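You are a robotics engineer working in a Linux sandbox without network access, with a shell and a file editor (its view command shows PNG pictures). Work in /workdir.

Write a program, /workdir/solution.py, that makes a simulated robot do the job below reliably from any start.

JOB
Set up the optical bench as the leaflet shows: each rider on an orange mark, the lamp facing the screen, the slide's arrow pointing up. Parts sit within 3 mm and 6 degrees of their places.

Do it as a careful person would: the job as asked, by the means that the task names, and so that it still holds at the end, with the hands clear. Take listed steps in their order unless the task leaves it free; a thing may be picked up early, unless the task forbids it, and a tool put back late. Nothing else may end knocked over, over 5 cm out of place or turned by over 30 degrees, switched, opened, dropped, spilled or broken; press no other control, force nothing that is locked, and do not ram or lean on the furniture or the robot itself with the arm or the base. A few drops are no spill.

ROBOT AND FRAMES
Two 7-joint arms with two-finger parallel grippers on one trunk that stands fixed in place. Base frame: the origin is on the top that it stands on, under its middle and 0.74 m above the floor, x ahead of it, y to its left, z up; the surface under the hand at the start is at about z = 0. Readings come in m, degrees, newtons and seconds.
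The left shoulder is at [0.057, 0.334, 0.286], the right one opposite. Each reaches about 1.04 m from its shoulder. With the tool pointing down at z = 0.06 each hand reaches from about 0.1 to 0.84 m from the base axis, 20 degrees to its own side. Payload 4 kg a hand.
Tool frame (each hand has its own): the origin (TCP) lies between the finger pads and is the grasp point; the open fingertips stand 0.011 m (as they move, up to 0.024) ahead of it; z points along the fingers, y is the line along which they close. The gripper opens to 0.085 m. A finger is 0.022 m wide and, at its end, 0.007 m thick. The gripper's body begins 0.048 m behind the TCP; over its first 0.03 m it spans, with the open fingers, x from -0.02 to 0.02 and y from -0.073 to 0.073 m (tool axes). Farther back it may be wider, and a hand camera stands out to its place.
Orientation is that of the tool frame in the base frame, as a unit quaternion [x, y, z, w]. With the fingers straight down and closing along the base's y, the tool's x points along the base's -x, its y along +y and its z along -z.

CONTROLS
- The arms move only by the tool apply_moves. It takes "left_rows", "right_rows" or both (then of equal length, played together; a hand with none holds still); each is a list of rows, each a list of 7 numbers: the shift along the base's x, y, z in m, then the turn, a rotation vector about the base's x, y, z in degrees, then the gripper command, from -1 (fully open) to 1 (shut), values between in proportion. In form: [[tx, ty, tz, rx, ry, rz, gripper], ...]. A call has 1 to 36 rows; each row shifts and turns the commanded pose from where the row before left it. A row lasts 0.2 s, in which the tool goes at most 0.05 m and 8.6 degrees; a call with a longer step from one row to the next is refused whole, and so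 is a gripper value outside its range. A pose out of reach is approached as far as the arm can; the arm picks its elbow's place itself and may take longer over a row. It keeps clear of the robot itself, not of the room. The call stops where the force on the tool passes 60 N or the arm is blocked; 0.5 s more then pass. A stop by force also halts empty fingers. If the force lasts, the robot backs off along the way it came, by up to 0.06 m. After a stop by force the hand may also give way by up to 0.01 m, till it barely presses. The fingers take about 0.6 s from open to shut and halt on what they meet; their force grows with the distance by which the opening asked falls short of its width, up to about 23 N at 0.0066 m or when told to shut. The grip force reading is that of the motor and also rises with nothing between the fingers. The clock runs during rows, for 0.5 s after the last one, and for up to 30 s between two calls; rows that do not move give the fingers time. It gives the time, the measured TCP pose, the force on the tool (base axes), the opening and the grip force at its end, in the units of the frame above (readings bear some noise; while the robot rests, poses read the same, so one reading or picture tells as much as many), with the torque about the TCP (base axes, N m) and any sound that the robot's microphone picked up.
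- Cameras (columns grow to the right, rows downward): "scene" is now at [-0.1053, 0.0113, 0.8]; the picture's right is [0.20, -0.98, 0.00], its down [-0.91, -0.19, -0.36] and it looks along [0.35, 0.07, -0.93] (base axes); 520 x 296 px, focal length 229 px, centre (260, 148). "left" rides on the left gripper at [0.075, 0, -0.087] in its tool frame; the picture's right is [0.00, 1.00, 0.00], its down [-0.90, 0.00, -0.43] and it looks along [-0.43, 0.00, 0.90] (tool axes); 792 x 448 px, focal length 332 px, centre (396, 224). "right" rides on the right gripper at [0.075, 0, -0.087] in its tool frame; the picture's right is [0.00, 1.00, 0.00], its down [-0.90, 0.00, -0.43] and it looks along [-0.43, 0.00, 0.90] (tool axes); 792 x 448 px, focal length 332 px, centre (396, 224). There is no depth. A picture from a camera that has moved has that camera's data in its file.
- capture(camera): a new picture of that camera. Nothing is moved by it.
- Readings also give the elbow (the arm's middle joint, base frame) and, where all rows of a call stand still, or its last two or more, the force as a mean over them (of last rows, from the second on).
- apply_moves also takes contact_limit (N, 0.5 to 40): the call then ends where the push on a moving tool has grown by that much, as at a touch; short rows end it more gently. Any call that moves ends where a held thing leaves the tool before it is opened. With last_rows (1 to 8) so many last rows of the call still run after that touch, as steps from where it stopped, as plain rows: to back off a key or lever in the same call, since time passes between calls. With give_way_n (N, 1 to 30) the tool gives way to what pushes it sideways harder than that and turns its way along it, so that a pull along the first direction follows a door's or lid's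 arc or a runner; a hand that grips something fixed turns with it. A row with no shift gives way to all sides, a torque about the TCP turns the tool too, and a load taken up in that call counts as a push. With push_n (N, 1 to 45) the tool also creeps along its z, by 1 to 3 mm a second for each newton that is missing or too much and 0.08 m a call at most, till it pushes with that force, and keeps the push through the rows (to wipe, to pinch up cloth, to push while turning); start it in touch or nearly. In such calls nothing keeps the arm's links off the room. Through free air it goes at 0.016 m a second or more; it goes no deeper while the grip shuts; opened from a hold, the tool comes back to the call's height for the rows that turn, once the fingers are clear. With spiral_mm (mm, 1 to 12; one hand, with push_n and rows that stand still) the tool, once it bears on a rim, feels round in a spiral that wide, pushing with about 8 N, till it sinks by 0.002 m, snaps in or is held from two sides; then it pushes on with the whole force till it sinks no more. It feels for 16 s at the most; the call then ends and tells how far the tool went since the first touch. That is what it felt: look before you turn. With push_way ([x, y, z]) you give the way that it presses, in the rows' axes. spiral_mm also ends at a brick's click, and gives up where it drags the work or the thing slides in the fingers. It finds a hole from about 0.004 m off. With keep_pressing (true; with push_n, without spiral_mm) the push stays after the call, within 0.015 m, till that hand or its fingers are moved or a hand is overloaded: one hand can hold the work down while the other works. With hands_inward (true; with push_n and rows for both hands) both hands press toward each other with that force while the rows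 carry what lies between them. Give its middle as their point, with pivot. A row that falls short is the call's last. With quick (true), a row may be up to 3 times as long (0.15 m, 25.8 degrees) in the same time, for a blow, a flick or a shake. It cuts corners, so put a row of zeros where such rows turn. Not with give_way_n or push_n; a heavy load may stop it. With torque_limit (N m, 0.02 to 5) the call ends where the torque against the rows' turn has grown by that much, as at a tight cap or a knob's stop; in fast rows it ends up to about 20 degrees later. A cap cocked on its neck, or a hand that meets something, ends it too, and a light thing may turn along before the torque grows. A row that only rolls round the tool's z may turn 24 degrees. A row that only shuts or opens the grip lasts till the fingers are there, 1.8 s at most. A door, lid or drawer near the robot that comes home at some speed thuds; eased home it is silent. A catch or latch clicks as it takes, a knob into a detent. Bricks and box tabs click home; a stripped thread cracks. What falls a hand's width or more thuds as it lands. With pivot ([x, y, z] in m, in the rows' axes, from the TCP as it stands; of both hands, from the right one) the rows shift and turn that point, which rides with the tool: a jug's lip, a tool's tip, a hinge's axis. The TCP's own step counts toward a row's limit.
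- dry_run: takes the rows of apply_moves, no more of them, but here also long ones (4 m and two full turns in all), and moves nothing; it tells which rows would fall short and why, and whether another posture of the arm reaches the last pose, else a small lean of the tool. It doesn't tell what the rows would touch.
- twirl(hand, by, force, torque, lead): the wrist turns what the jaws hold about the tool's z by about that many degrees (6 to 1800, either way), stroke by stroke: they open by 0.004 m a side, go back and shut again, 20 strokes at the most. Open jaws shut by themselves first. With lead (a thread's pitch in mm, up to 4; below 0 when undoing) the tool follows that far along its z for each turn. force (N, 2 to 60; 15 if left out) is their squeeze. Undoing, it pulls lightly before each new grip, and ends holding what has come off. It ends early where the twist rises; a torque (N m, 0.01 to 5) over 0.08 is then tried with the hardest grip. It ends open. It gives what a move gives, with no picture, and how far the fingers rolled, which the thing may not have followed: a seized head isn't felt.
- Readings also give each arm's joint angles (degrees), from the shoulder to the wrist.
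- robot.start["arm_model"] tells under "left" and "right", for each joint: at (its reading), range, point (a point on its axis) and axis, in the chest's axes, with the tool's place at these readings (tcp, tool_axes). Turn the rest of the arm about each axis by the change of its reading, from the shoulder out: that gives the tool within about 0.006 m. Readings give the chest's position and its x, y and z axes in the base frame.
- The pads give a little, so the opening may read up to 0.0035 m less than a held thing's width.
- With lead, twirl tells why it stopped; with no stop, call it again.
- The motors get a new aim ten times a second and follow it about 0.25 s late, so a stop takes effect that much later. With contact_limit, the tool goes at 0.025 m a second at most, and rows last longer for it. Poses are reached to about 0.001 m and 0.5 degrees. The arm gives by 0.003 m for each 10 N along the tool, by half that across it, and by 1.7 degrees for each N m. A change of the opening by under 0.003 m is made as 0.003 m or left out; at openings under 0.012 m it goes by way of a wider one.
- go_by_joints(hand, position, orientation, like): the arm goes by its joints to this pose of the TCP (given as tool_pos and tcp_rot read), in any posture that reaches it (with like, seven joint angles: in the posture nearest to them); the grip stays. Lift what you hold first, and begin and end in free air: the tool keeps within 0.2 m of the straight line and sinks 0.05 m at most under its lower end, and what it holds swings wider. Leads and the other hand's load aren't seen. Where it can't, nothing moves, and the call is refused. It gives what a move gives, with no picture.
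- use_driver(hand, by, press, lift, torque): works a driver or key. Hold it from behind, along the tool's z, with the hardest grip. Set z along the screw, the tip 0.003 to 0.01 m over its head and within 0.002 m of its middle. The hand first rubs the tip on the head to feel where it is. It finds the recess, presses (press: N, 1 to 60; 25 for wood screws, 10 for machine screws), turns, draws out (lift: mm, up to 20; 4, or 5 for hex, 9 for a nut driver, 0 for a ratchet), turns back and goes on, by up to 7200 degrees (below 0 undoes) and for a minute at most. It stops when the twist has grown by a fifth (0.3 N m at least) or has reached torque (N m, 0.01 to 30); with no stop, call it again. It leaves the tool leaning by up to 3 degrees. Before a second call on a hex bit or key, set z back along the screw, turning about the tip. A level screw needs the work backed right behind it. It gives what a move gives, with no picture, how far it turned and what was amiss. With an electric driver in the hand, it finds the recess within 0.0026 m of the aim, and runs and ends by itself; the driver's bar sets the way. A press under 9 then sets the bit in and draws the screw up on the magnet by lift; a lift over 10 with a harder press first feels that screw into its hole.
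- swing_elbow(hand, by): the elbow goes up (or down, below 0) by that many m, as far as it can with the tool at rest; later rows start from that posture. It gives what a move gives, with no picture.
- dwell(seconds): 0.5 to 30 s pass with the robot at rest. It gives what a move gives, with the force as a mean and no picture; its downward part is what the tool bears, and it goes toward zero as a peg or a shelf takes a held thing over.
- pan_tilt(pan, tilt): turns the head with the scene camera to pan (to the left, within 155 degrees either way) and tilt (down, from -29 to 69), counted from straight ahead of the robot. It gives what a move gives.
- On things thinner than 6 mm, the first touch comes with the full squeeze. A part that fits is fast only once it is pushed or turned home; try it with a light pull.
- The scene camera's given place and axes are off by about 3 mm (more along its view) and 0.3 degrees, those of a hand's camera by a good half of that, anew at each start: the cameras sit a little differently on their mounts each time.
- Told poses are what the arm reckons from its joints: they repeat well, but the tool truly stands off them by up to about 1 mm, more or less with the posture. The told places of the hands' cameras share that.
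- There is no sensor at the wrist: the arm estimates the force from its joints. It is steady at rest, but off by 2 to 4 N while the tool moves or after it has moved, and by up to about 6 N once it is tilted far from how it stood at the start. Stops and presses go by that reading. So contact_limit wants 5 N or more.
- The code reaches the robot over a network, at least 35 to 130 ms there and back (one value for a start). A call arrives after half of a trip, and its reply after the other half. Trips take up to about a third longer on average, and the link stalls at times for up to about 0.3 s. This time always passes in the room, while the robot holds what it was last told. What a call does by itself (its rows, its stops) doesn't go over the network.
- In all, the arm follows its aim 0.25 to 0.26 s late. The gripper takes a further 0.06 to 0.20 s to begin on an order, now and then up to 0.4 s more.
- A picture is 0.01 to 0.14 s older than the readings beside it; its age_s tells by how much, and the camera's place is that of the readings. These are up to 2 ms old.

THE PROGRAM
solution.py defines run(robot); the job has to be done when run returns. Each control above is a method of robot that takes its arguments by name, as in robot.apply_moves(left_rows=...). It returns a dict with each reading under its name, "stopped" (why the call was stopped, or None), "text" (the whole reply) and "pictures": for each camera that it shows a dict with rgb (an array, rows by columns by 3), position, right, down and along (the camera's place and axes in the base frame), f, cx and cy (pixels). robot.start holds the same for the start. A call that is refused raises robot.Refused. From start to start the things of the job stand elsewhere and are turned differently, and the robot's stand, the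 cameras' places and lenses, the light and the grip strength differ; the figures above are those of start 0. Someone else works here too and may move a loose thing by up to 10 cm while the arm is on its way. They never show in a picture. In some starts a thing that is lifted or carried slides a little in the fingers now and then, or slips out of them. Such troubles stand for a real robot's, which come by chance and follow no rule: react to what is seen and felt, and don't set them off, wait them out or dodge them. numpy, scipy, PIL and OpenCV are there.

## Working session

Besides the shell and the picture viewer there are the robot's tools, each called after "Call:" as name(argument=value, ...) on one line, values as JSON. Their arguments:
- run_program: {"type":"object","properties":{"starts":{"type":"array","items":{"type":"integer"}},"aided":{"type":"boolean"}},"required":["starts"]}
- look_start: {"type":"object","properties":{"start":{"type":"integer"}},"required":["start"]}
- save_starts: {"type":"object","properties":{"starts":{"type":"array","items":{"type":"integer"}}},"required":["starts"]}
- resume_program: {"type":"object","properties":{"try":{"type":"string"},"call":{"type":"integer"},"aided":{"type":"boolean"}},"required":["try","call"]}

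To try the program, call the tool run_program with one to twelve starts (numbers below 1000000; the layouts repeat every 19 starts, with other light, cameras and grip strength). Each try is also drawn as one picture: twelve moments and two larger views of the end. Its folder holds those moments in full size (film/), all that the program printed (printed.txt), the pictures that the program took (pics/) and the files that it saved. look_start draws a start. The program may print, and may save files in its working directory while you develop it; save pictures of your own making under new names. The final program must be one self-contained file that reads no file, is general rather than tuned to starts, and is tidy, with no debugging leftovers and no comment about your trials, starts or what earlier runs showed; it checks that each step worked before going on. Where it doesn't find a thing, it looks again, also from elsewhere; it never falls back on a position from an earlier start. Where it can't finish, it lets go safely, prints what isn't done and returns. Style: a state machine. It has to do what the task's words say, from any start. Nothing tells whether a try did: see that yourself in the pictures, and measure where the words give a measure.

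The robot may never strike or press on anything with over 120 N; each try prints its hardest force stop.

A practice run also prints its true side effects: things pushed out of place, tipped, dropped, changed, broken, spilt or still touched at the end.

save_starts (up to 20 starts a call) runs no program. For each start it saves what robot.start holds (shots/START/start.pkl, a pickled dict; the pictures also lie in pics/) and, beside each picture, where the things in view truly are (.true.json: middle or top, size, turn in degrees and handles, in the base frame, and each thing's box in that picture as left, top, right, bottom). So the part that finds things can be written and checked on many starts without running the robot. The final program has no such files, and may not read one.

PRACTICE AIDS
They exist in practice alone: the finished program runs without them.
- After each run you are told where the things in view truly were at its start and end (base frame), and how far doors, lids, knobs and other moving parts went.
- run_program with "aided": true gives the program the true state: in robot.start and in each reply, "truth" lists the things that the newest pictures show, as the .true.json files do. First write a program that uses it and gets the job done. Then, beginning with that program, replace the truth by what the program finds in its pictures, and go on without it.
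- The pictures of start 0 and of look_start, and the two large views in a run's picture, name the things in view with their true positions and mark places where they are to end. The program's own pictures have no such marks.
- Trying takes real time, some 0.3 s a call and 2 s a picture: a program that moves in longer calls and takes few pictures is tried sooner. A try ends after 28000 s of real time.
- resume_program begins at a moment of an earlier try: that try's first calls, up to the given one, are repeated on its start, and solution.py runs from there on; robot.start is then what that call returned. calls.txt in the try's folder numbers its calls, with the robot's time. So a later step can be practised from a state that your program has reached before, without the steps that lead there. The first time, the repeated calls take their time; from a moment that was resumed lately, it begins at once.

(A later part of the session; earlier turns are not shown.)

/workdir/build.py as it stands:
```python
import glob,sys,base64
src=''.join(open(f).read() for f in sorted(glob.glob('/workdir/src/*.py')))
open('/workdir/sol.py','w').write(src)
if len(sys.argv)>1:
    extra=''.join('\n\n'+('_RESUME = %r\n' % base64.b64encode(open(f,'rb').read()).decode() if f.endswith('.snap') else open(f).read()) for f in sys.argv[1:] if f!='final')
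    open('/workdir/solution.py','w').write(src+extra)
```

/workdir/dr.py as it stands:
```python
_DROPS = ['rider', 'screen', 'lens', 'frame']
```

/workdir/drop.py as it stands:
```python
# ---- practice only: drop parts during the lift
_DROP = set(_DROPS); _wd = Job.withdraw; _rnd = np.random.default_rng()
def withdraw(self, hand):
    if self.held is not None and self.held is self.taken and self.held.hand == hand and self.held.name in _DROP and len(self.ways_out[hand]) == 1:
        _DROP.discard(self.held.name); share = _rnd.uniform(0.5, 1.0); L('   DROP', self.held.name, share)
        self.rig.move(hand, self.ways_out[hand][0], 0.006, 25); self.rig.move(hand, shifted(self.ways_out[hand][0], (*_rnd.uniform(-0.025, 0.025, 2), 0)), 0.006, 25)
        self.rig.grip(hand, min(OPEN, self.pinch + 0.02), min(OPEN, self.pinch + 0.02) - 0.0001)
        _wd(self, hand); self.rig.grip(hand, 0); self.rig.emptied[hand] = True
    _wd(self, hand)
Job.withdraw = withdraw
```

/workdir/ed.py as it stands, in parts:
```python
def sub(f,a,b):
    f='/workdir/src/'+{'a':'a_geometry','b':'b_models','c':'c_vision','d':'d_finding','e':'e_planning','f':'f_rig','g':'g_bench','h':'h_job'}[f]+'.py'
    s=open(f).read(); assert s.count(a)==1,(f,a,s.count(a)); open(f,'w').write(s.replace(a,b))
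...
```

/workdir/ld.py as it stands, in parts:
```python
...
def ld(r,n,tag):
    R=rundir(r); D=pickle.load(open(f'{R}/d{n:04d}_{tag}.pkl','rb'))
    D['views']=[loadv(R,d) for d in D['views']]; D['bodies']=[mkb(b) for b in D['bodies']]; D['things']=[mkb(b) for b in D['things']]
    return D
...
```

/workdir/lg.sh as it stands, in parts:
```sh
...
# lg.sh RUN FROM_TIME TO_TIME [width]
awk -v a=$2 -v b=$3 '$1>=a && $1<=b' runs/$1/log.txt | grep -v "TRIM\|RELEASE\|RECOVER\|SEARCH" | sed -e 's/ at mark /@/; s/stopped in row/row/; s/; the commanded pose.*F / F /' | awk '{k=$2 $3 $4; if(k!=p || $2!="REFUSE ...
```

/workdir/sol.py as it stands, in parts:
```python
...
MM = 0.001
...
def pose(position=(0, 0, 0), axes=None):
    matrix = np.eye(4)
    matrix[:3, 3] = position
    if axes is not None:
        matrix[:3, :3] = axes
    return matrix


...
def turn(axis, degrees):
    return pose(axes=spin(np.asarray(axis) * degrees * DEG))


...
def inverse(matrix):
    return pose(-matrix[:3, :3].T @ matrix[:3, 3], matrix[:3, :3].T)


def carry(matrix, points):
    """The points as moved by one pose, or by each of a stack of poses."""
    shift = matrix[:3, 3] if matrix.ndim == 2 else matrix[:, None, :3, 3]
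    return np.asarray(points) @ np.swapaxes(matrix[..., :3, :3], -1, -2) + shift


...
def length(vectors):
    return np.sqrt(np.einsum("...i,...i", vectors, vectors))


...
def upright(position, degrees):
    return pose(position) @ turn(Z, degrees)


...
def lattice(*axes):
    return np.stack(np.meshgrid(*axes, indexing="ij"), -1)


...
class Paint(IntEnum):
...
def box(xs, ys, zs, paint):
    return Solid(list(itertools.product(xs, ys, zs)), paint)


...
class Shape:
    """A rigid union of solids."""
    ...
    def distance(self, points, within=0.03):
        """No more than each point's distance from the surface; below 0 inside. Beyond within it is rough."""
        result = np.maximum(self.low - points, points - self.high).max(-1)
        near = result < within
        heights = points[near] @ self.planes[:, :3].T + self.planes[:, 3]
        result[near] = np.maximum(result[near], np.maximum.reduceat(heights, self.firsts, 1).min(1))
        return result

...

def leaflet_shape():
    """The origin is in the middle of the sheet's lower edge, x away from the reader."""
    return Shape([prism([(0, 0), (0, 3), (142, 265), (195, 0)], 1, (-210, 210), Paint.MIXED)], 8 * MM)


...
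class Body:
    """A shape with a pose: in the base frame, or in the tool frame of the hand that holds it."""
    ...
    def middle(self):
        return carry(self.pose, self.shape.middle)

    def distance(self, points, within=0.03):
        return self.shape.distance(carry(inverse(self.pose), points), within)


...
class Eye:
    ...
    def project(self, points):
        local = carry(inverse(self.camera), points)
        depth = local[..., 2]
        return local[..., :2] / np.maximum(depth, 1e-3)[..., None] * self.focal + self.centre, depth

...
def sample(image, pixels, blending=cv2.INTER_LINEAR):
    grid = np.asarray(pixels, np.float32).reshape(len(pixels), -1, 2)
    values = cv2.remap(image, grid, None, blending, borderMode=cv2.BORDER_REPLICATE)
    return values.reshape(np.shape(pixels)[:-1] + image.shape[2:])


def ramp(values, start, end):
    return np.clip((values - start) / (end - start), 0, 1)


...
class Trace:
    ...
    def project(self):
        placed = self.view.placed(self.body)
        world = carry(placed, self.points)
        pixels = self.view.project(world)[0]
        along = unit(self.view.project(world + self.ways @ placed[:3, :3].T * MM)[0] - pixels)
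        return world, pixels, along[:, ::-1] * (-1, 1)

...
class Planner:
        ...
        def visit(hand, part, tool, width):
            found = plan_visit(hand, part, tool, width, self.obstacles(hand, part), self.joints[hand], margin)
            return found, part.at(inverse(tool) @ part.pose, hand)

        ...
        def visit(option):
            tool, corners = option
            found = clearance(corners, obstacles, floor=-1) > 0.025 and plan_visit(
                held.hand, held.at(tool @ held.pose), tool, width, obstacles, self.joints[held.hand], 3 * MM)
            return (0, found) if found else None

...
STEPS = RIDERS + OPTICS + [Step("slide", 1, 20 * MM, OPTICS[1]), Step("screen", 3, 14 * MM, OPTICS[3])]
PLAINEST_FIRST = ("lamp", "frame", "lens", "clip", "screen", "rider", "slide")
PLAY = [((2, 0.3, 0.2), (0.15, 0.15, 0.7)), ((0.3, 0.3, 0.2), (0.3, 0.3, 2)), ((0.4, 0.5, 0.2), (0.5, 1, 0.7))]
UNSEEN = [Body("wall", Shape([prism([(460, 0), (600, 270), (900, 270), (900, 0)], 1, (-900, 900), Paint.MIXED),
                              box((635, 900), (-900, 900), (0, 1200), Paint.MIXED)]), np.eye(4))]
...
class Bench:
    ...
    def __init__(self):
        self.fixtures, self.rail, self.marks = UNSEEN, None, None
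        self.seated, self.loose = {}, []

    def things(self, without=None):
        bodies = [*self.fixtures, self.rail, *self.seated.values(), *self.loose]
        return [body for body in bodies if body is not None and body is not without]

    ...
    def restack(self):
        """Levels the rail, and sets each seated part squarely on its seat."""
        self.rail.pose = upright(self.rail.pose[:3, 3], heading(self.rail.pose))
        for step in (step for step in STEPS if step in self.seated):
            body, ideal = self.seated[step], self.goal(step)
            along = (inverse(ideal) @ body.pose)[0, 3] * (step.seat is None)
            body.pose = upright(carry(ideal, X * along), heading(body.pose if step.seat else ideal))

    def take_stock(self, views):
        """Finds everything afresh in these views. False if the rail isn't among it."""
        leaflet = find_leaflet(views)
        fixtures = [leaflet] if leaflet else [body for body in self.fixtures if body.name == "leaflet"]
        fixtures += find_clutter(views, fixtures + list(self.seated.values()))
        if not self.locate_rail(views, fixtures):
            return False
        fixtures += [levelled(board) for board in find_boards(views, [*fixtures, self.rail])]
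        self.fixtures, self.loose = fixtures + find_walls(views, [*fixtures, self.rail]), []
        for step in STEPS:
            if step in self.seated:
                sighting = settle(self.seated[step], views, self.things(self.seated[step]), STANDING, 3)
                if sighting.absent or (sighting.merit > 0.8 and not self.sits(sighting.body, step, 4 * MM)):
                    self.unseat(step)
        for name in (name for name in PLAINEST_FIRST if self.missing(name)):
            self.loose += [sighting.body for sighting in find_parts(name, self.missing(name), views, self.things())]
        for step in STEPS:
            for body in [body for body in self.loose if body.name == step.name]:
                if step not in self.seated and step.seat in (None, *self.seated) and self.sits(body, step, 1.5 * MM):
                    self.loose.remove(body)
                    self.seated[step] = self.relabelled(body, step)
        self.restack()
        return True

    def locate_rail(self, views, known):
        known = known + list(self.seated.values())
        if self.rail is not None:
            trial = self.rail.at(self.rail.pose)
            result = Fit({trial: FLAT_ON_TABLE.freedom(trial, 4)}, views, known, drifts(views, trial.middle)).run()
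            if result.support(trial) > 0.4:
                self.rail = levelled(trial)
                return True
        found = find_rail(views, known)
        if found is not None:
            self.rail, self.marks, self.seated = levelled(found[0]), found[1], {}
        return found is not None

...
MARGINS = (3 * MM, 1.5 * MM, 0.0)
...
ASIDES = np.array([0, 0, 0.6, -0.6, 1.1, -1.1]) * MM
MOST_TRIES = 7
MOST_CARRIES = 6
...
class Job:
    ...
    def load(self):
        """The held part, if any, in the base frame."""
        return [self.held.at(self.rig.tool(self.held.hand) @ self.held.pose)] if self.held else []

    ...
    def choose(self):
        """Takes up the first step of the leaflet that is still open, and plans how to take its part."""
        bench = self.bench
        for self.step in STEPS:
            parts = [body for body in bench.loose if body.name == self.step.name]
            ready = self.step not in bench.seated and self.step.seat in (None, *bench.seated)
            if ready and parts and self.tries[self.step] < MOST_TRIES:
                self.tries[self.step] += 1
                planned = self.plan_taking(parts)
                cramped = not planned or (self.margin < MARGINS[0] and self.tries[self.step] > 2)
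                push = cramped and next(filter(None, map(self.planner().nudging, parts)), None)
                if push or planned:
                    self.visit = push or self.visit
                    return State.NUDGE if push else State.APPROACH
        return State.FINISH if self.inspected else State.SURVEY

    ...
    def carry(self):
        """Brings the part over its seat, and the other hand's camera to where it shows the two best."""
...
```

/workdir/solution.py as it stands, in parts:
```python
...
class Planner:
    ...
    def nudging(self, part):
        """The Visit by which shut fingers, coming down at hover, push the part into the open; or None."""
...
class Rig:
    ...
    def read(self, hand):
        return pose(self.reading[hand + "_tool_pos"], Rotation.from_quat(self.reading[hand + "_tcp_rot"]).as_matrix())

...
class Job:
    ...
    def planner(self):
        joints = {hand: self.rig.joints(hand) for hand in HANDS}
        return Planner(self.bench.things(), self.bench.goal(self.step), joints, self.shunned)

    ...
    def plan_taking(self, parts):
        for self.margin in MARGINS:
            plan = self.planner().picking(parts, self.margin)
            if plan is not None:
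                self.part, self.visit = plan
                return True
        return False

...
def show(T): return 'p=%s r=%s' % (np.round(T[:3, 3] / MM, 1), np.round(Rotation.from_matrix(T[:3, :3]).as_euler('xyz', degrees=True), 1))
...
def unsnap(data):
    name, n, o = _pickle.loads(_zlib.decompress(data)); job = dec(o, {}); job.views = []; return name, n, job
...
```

View /workdir/pics/a.png

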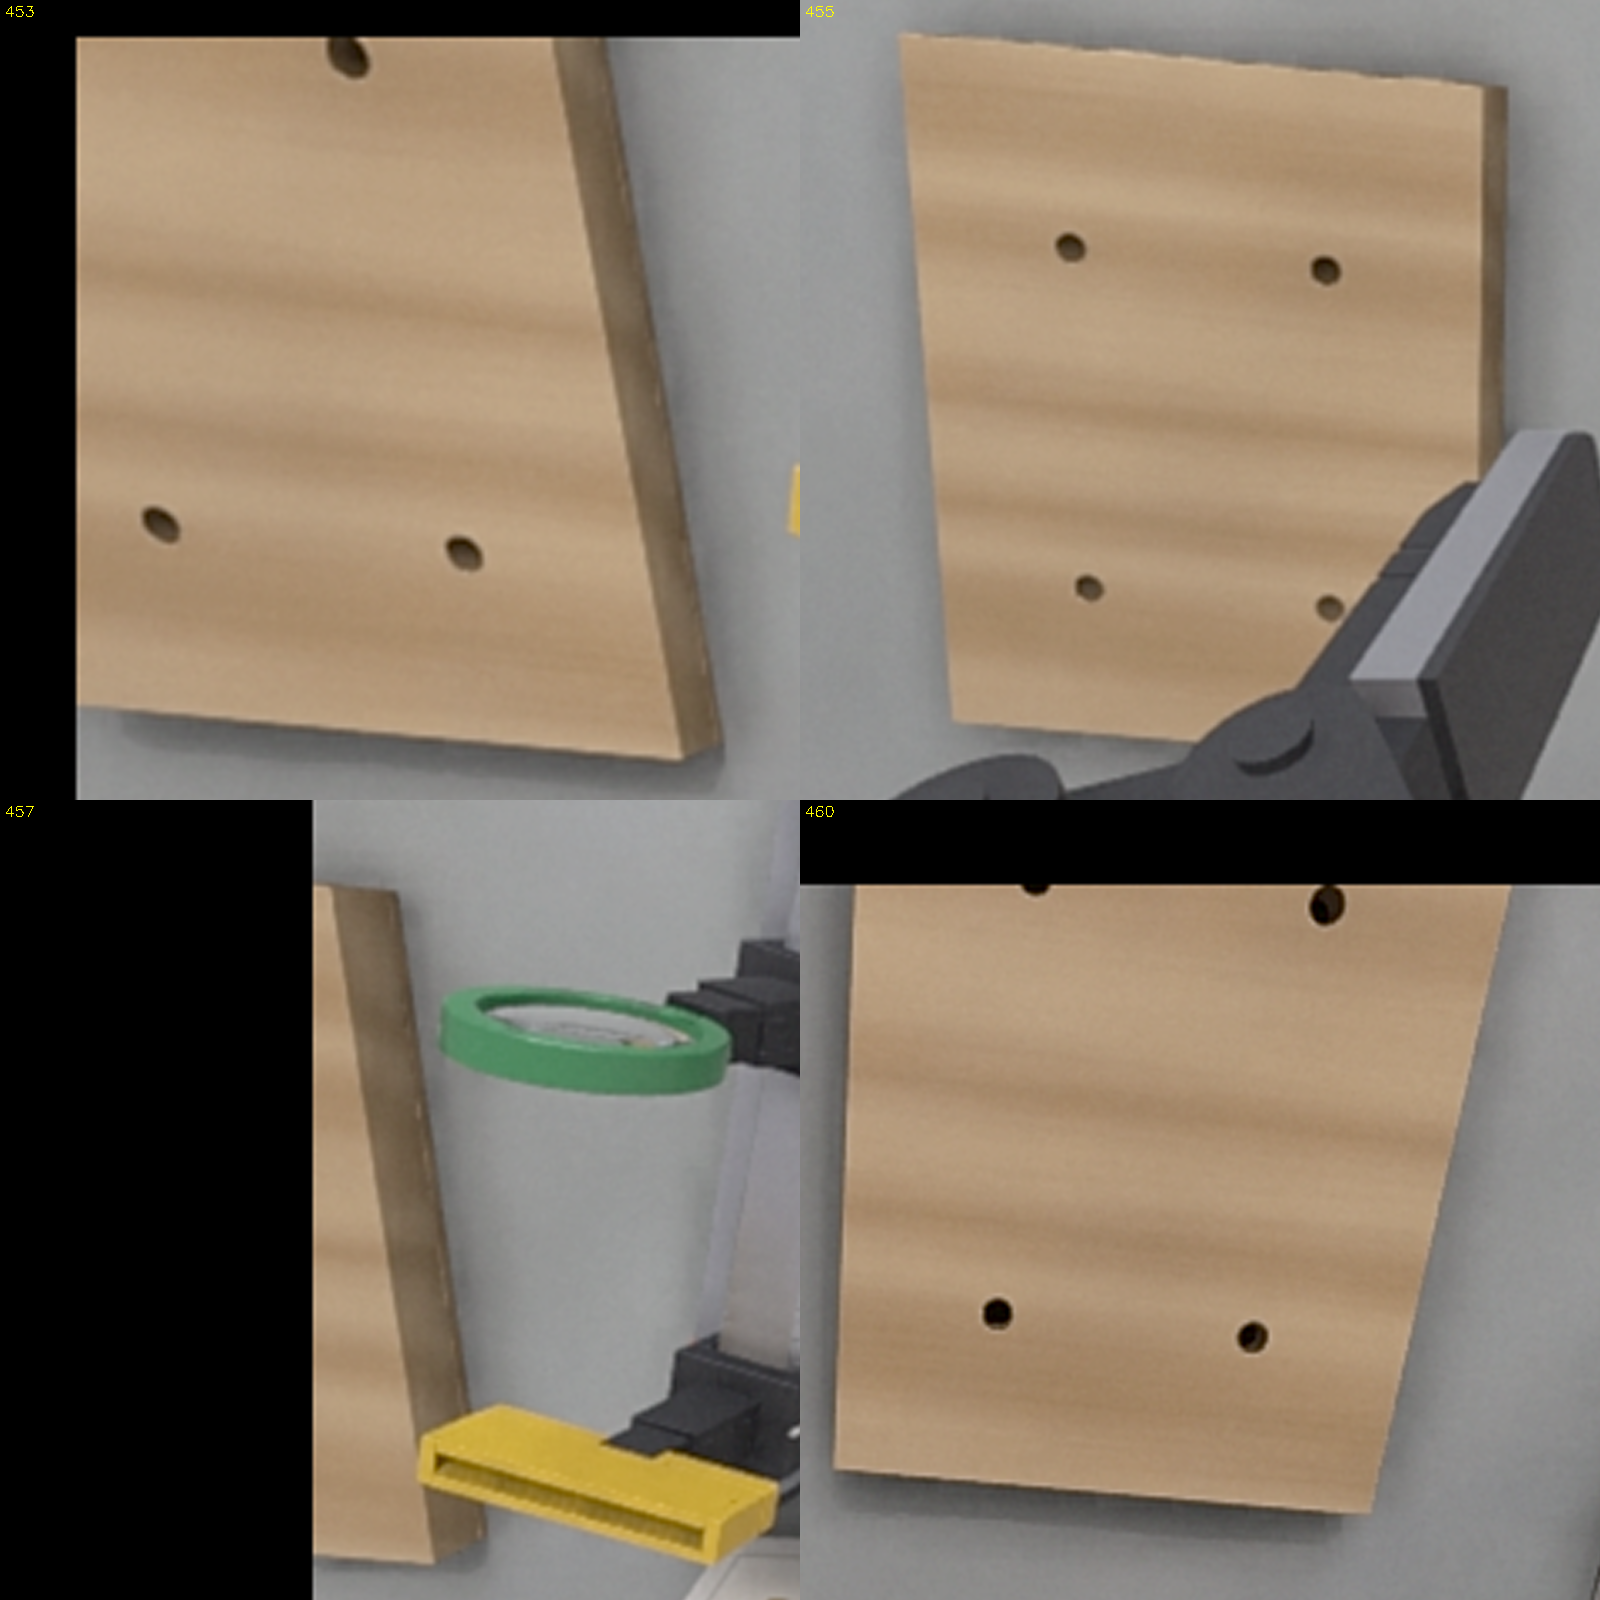

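View /workdir/pics/b.png

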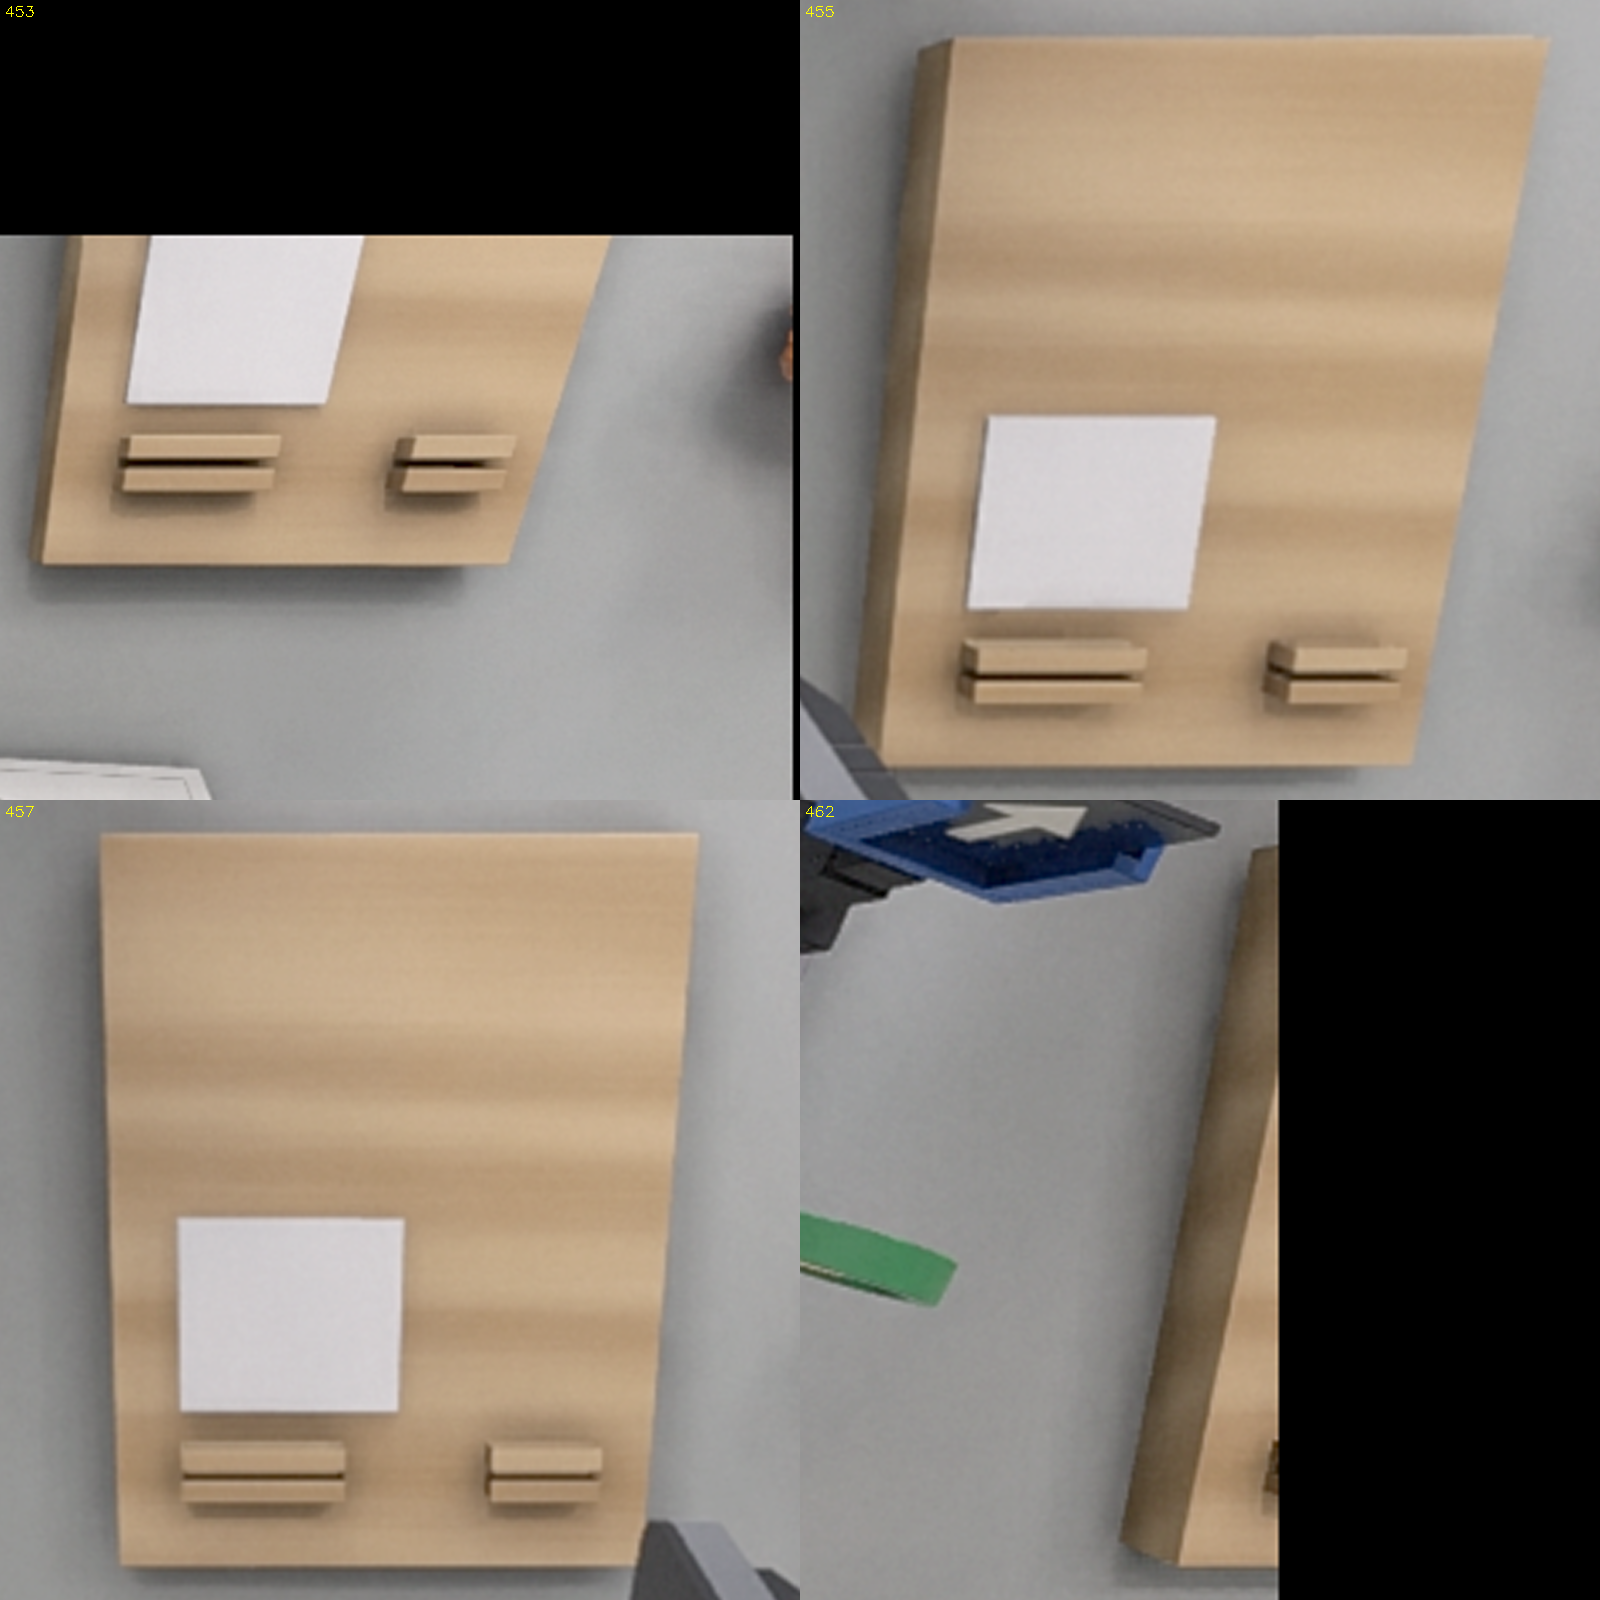

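```bash
cd /workdir; cat > t40.py <<'E'
from ld import *
D=ld('020_start17',464,'stock')
b=[b for b in D['things'] if b.name=='board'][1]
ims=[]
for v in D['views']:
    if v.n not in (453,457): continue
    xs=np.arange(-110,110,0.2); ys=np.arange(-120,-60,0.2)
    P=carry(b.pose,lattice(ys,xs,[34])[:,:,0][...,[1,0,2]]*MM)
    im=np.clip(255*(np.clip(sample(v.colour,v.project(P)[0],cv2.INTER_CUBIC),0,255)/255.)**0.9,0,255).astype(np.uint8).copy()
    for x in range(-100,101,10): cv2.line(im,(int((x+110)*5),0),(int((x+110)*5),12),(255,0,0)); cv2.putText(im,str(x),(int((x+110)*5)-10,24),0,0.35,(255,0,0))
    for y in range(-120,-59,5): cv2.line(im,(0,int((y+120)*5)),(12,int((y+120)*5)),(255,0,0)); cv2.putText(im,str(y),(14,int((y+120)*5)+4),0,0.35,(255,0,0))
    ims.append(im)
Image.fromarray(np.vstack(ims)).save('pics/a.png')
import json
for s in range(19):
    T={}
    for f in glob.glob(f'shots/{s}/pics/*.true.json'):
        J=json.load(open(f)); J=J if isinstance(J,list) else J.get('things',J)
        for t in J: T[t['name']]=t
    try:
        B=T['rider board']; M=inverse(upright(B['centre'],B['yaw']))
        print(s,B['yaw'],[(np.round(carry(M,T[n]['centre'])/MM),T[n]['yaw']-B['yaw']) for n in ('white screen','arrow slide') if n in T])
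    except KeyError as e: print(s,'no',e)
E
python t40.py
```

```text
0 -92.0 [(array([45., 90., 40.]), 0.0), (array([-58.,  90.,  30.]), 0.0)]
1 -92.0 [(array([45., 91., 40.]), 0.0), (array([-58.,  90.,  30.]), 0.0)]
2 -91.0 [(array([44., 90., 40.]), 0.0), (array([-59.,  90.,  30.]), 0.0)]
3 -81.0 [(array([46., 90., 40.]), 0.0), (array([-58.,  90.,  30.]), 0.0)]
4 -81.0 [(array([45., 90., 40.]), 0.0), (array([-58.,  90.,  30.]), 0.0)]
5 -90.0 [(array([45., 90., 40.]), 0.0), (array([-58.,  89.,  30.]), 0.0)]
6 -90.0 [(array([46., 90., 40.]), 0.0), (array([-57.,  90.,  30.]), 0.0)]
7 -90.0 [(array([44., 90., 40.]), 0.0), (array([-59.,  90.,  30.]), 0.0)]
8 -80.0 [(array([45., 90., 40.]), 0.0), (array([-57.,  90.,  30.]), 0.0)]
9 -94.0 [(array([44., 90., 40.]), 0.0), (array([-59.,  89.,  30.]), 0.0)]
10 -79.0 [(array([44., 90., 40.]), 0.0), (array([-59.,  90.,  30.]), 0.0)]
11 -85.0 [(array([44., 91., 40.]), 0.0), (array([-58.,  89.,  30.]), 0.0)]
12 -88.0 [(array([46., 89., 40.]), 0.0), (array([-57.,  90.,  30.]), 0.0)]
13 -88.0 [(array([44., 91., 40.]), 0.0), (array([-59.,  90.,  30.]), 0.0)]
14 -83.0 [(array([45., 90., 40.]), 0.0), (array([-57.,  91.,  30.]), 0.0)]
15 -90.0 [(array([46., 90., 40.]), 0.0), (array([-57.,  90.,  30.]), 0.0)]
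16 -87.0 [(array([45., 91., 40.]), 0.0), (array([-58.,  90.,  30.]), 0.0)]
17 -90.0 [(array([45., 90., 40.]), 0.0), (array([-58.,  90.,  30.]), 0.0)]
18 -96.0 [(array([46., 89., 40.]), 0.0), (array([-58.,  90.,  30.]), 0.0)]
```

View /workdir/pics/a.png

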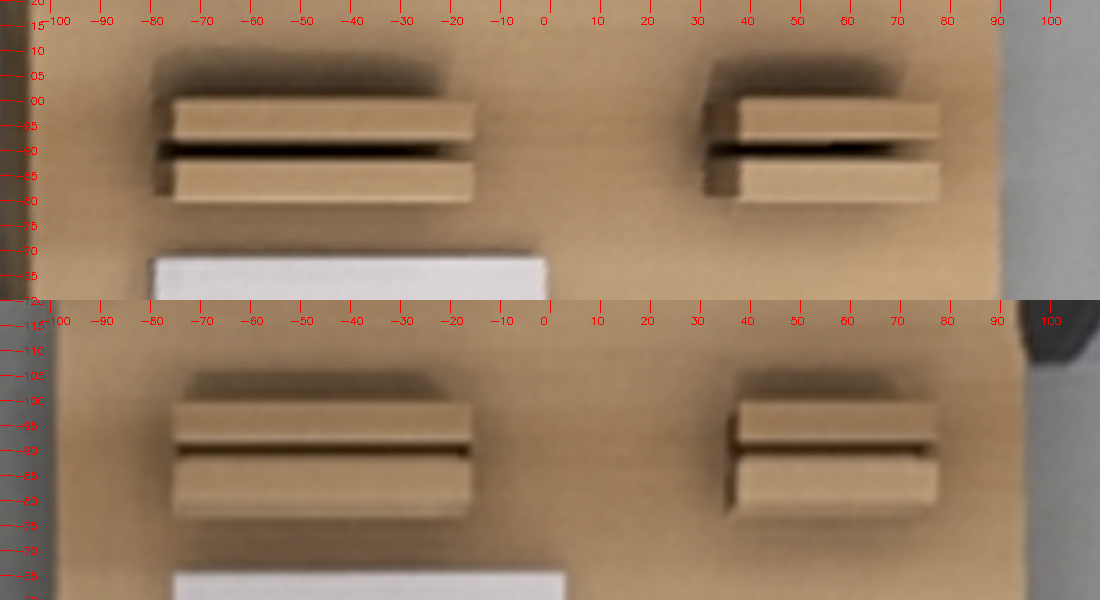

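```bash
cd /workdir; rm -rf src_020; cp -r src src_020; cat ed.py; cat t35.py; python - <<'E'
from ed import *
sub('b','''def leaflet_shape():''','''def cleats_shape():
    """The two slotted cleats that the plates come in. The origin is that of their board."""
    return Shape([box(span, (90 + 2 * side, 90 + 10 * side), (22, 34), Paint.WOOD)
                  for span in ((15, 75), (-78, -38)) for side in (-1, 1)])


def leaflet_shape():''')
sub('g','''        self.fixtures, self.rail, self.marks = UNSEEN, None, None
''','''        self.fixtures, self.cleats, self.rail, self.marks = UNSEEN, None, None, None
''')
sub('g','''[*self.fixtures, self.rail, *self.seated.values(), *self.loose]''','''[*self.fixtures, self.cleats, self.rail, *self.seated.values(), *self.loose]''')
sub('g','''        self.restack()
        return True

    def locate_rail''','''        self.restack()
        self.locate_cleats()
        return True

    def locate_cleats(self):
        """The cleats are at the end of a board where plates stand upright, or else near where they were."""
        feet = [(*body.middle[:2], 0.03) for body in self.loose if body.name in PLATES and abs(body.pose[2, 0]) < 0.3]
        ends = [Body("cleats", cleats_shape(), board.pose @ turn(Z, angle))
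                for board in self.fixtures if board.name == "board" for angle in (0, 180)]
        signs = [np.sum(end.distance(np.reshape(feet, (-1, 3))) < 6 * MM)
                 + (0 if self.cleats is None else ramp(length(end.middle - self.cleats.middle), 0.12, 0)) for end in ends]
        if max(signs, default=0) > 0:
            self.cleats = ends[np.argmax(signs)]

    def locate_rail''')
sub('g','''PLAINEST_FIRST =''','''PLATES = ("slide", "screen")
PLAINEST_FIRST =''')
E
python build.py dev.py; ls runs/020_start17/s04[56]*
```

```text
def sub(f,a,b):
    f='/workdir/src/'+{'a':'a_geometry','b':'b_models','c':'c_vision','d':'d_finding','e':'e_planning','f':'f_rig','g':'g_bench','h':'h_job'}[f]+'.py'
    s=open(f).read(); assert s.count(a)==1,(f,a,s.count(a)); open(f,'w').write(s.replace(a,b))
def cut(f,a,b,new):
    f='/workdir/src/'+{'a':'a_geometry','b':'b_models','c':'c_vision','d':'d_finding','e':'e_planning','f':'f_rig','g':'g_bench','h':'h_job'}[f]+'.py'
    s=open(f).read(); assert s.count(a)==1,(f,a,s.count(a)); i=s.index(a); j=s.index(b,i+1) if b else len(s); open(f,'w').write(s[:i]+new+s[j:])
import solution as S, sys, time, numpy as np, signal
name,n,job=S.unsnap(open(sys.argv[1],'rb').read())
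job.step=[s for s in S.STEPS if s not in job.bench.seated][0]
T0=time.time()
def timed(nm):
    f=getattr(S.Planner,nm)
    def g(*a,**k):
        t=time.time(); r=f(*a,**k); print('%6.1f'%(time.time()-T0),nm,'%.1f'%(time.time()-t),r is not None, S.show(a[3]) if nm=='meeting_place' else '',flush=True); return r
    setattr(S.Planner,nm,g)
timed('hand_over'); timed('meeting_place'); timed('picking')
signal.alarm(int(sys.argv[2]))
job.plan_taking([b for b in job.bench.loose if b.name==job.step.name])
runs/020_start17/s0465_approach.snap
runs/020_start17/s0465_choose.snap
runs/020_start17/s0469_grasp.snap
```

```bash
cd /workdir; cat > t41.py <<'E'
import solution as S, sys, time, numpy as np, glob
R='runs/020_start17/'
f0=sorted(glob.glob(R+'s*_choose.snap'))[0]
_,_,j0=S.unsnap(open(f0,'rb').read()); j0.bench.cleats=None; j0.bench.locate_cleats(); print(S.show(j0.bench.cleats.pose))
name,n,job=S.unsnap(open(R+'s0465_choose.snap','rb').read())
job.bench.cleats=j0.bench.cleats; job.bench.locate_cleats(); print(S.show(job.bench.cleats.pose))
job.step=[s for s in S.STEPS if s not in job.bench.seated][0]
t=time.time(); print(job.plan_taking([b for b in job.bench.loose if b.name==job.step.name]), time.time()-t)
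v=job.visit; print(v.hand,v.width,v.opening,job.margin,S.show(v.tool),v.cost)
t=time.time(); v=job.planner().nudging(job.part); print(time.time()-t, v and (v.hand,S.show(v.hover),S.show(v.tool)))
# all first surveys
for R in sorted(glob.glob('runs/01[3-9]*')+glob.glob('runs/020*')):
    F=sorted(glob.glob(R+'/s*_choose.snap'))
    if not F: continue
    try: _,_,j=S.unsnap(open(F[0],'rb').read())
    except Exception as e: print(R,e); continue
    j.bench.cleats=None; j.bench.locate_cleats()
    if j.bench.cleats is None: print(R,None); continue
    M=S.inverse(j.bench.cleats.pose)
    print(R,[(b.name,np.round(S.carry(M,b.middle)*1000,1)) for b in j.bench.loose if b.name in S.PLATES])
E
python t41.py
```

```text
p=[304.9 450.3   0. ] r=[  0.    0.  -89.9]
p=[304.7 450.3   0. ] r=[  0.    0.  -89.9]
True 2.820173740386963
left 0.08 0.085 0.003 p=[333.  415.1  37.8] r=[-178.2  -45.   178.5] 0.40116297520847594
1.521101951599121 ('left', 'p=[387.1 456.6  47.8] r=[180.   0. 130.]', 'p=[352.6 427.7  47.8] r=[180.   0. 130.]')
runs/017_start1 [('screen', array([45.1, 90. , 56.2])), ('slide', array([-58. ,  90.3,  47.3]))]
runs/017_start3 [('screen', array([45.9, 89.8, 56. ])), ('slide', array([-57.1,  90. ,  46.7]))]
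runs/017_start4 [('screen', array([45. , 90.4, 56.3])), ('slide', array([-58.2,  91.2,  46. ]))]
runs/017_start5 [('screen', array([45.2, 90.4, 56.5])), ('slide', array([-57.9,  90.7,  46.1]))]
runs/017_start8 [('screen', array([45. , 90.1, 56.1])), ('slide', array([-58.1,  90.5,  47. ]))]
runs/017_start9 [('screen', array([45. , 90.3, 56.1])), ('slide', array([-57.9,  90.9,  47.2]))]
runs/018_start1 None
runs/019_start10 [('screen', array([45.1, 89.5, 56. ])), ('slide', array([-57.7,  90.3,  46.6]))]
runs/019_start11 [('screen', array([44.8, 90. , 62.8])), ('slide', array([-58.3,  90.8,  46. ]))]
runs/019_start12 [('screen', array([45.8, 90. , 56.9])), ('slide', array([-57.1,  90.4,  47.1]))]
runs/019_start13 [('screen', array([44.6, 90.2, 55.1])), ('slide', array([-57.7,  90.1,  46. ]))]
runs/020_start14 [('screen', array([45.5, 90.3, 55.6])), ('slide', array([-57.6,  90.7,  46.9]))]
runs/020_start15 [('screen', array([44.2, 90.8, 57. ])), ('slide', array([-57.7,  91. ,  46.8]))]
runs/020_start16 [('screen', array([44.9, 89.8, 56.6])), ('slide', array([-57. ,  89.4,  46.8]))]
runs/020_start17 [('screen', array([45.2, 90.1, 55.9])), ('slide', array([-57.7,  90.1,  46.8]))]
```

```bash
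cd /workdir; python - <<'E'
from ed import *
sub('h','''                planned = self.plan_taking(parts)
                cramped = not planned or (self.margin < MARGINS[0] and self.tries[self.step] > 2)
''','''                planned = self.plan_taking(parts)
                tight = planned and (self.margin < MARGINS[0] or self.visit.opening - self.visit.width < 10 * MM)
                cramped = not planned or (tight and self.tries[self.step] > 2)
''')
sub('h','MOST_TRIES = 7','MOST_TRIES = 8')
E
for r in 14 15; do echo == $r; grep -B9 -A22 SETBACK runs/020_start$r/log.txt | grep -v "TRIM\|RELEASE\|RECOVER\|SEARCH\|stack" | sed -e 's/ at mark /@/; s/stopped in row/row/; s/; the commanded pose.*F / F /' | cut -c1-170; done; head -3 runs/018_start1/log.txt | cut -c1-120
```

```text
== 14
  981      loose clip p=[ 310.1 -252.2   26.5] r=[-0.   0.3 91.5]
  981      loose screen p=[403.5 364.2  21.2] r=[-0.4 -0.1  6.5]
  981      loose slide p=[392.3 466.8  22.1] r=[ 0.1 -0.9  5.6]
  981 CHOOSE  call 302
  985    visit left w 56 open 76 lean 32 cost 0.9 margin 3.0 p=[ 470.9 -157.6   23.1] r=[-177.5   31.8   60.8] 
  985 APPROACH lens@3 call 302
  998    follow [306] lens None sup 0.91 match 0.62 shown 174 moved [ 1.   0.1 -1.1] 0.3 [lens err [ 0.8  0.3 -1.2] yaw -6.4 tilt 92.6/93]
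 1002    follow [306, 308] lens None sup 0.90 match 0.61 shown 334 moved [-0.8 -0.6 -0.3] 0.1 [lens err [-0.  -0.3 -1.5] yaw -5.5 tilt 92.7/93]
 1002 GRASP lens@3 call 308
 1011    SETBACK the fingers didn't meet the lens as expected
 1014 SURVEY lens@3 call 316
 1070    stock True seated [0, 1, 2, 3, 4, 5] missing [] marks [-169.9  -95.2   19.9  169.7] ['leaflet', 'clutter', 'clutter', 'board', 'board', 'wall', 'wall']
 1070      loose lens p=[ 433.  -183.1    8.9] r=[ 175.5   87.3 -160. ]
 1070      loose clip p=[ 315.6 -256.9   26.3] r=[-0.2  0.6 88.6]
 1070      loose screen p=[403.6 364.1  20.6] r=[-0.3 -0.2  6.5]
 1070      loose slide p=[392.6 466.6  21.4] r=[   1.     1.2 -174.3]
 1070 CHOOSE  call 333
 1071    visit right w 56 open 76 lean 17 cost 0.5 margin 3.0 p=[ 475.6 -162.9   22.8] r=[-178.4   17.2   54.9] 
 1071 APPROACH lens@3 call 333
 1083    follow [337] lens None sup 0.87 match 0.59 shown 173 moved [ 0.1  0.1 -0.1] 0.2 [lens err [-0.7  0.  -0.3] yaw -1.4 tilt 92.7/93]
 1086    follow [337, 339] lens None sup 0.86 match 0.61 shown 336 moved [-0.6 -0.4 -0.2] 0.2 [lens err [-1.3 -0.4 -0.4] yaw 1.8 tilt 92.6/93]
 1086 GRASP lens@3 call 339
 1096    follow [345] lens right sup 0.85 match 0.47 shown 137 moved [-0.3 -0.3 -0.1] 0.8 [lens err [-0.5  0.1 -1.2] yaw 4.8 tilt 93.0/93]
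 1096    width 56.0
 1096 CARRY lens@3 call 345
 1116    visit right w 56 open 76 lean 78 cost 1.0 margin 3.0 p=[345.7  18.  124.7] r=[112.9 -56.6 158.3] obs
 1116 ALIGN lens@3 call 351
 1119    follow [352, 353] lens right sup 0.68 match 0.25 shown 262 moved [ 0.2  0.1 -0.2] 0.2 [lens err [ 0.4  1.  -1.4] yaw 0.0 tilt 0.1/0]
 1126    follow [356, 357] lens right sup 0.86 match 0.29 shown 272 moved [-0.2 -0.1  0.2] 0.1 [lens err [ 0.   1.4 -1.3] yaw 0.0 tilt 0.1/0]
== 15
 1345    stock True seated [0, 1, 2, 3, 4, 5, 6, 7, 8] missing [] marks [-170.2  -95.1   20.1  170. ] ['leaflet', 'clutter', 'clutter', 'clutter', 'board', 'board', 'wall
 1345      loose screen p=[407.7 403.6  23.7] r=[  6.4 -73.5 173.1]
 1345 CHOOSE  call 462
 1346    visit left w 80 open 85 lean 29 cost 0.5 margin 3.0 p=[446.6 403.6  39. ] r=[177.9  28.6  -1.8] 
 1346 APPROACH screen@4 call 462
 1359    follow [464] screen None sup 0.98 match 0.89 shown 122 moved [-3.5  0.1 -1.6] 2.6 [screen err [-3.2  0.6 -1.1] yaw -1.3 tilt 71.7/107]
 1362    follow [464, 466] screen None sup 0.93 match 0.60 shown 244 moved [-1.2  0.1  0.2] 0.2 [screen err [-4.4  0.7 -0.9] yaw -0.9 tilt 71.6/107]
 1362 GRASP screen@4 call 466
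 1367    STOPPED 468 apply_moves row 15 (left hand): the force on the tool changed by as much as was asked F [-0.2, 0.3, 4.4] [-0.1, -0.2, 0.7]
 1367    SETBACK the left hand stopped short: row 15 (left hand): the force on the tool changed by as much as was asked; the commanded pose now lies on the row's line, as
 1371 SURVEY screen@4 call 470
 1450    stock True seated [0, 1, 2, 3, 4, 5, 6, 7, 8] missing [] marks [-170.2  -95.1   20.1  170. ] ['leaflet', 'clutter', 'clutter', 'clutter', 'board', 'board', 'wall
 1450      loose screen p=[397.  403.7  23.1] r=[  7.8 -76.3 171.6]
 1450 CHOOSE  call 485
 1450    visit left w 80 open 85 lean 31 cost 0.4 margin 3.0 p=[436.4 403.6  38.9] r=[-177.8  -31.4  178.1] 
 1450 APPROACH screen@4 call 485
 1460    follow [487] screen None sup 0.98 match 1.78 shown 122 moved [ 0.3  0.  -0.5] 0.5 [screen err [ 0.3  0.5 -1.1] yaw -7.3 tilt 76.3/103]
 1463    follow [487, 489] screen None sup 0.99 match 1.78 shown 276 moved [0.1 0.1 0.1] 0.4 [screen err [ 0.4  0.5 -1.1] yaw -5.7 tilt 76.4/103]
 1463 GRASP screen@4 call 489
 1480    follow [495] screen left sup 0.90 match 1.43 shown 97 moved [ 0.4  0.2 -0. ] 0.5 [screen err [ 0.9  0.7 -0.2] yaw -3.7 tilt 76.9/103]
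 1480    width 79.9
 1480 CARRY screen@4 call 495
 1503    visit left w 80 open 85 lean 46 cost 0.4 margin 3.0 p=[309.1 212.3 135.8] r=[-179.9   45.5   59.4] obs
 1503 ALIGN screen@4 call 499
 1505    follow [500, 501] screen left sup 0.86 match -0.04 shown 210 moved [-0.2 -0.1 -0.1] 0.4 [screen err [ 0.2 -0.1  0.1] yaw -0.8 tilt 0.3/180]
 1514    follow [504, 505] screen left sup 0.91 match -0.14 shown 201 moved [-0.  0.  0.] 0.1 [screen err [ 0.6 -0.2  0.3] yaw -0.8 tilt 0.2/180]
 1515 INSERT screen@4 call 505
 1527    follow [508, 509] screen left sup 0.96 match -0.19 shown 111 moved [ 0.   0.1 -0. ] 0.2 [screen err [0.1 0.3 0.1] yaw -0.3 tilt 0.2/180]
  996 CHOOSE  call 381
 1007 NUDGE lens at mark 3 call 381
 1032    STOPPED 386 apply_moves stopped in row 10 (right hand): the force on the tool changed by as much as was asked; 
```

```bash
cd /workdir; echo "_DROPS = ['slide', 'screen']" > dr.py; python build.py dev.py dr.py drop.py; python -c "import solution"
```

```text
(no output)
```

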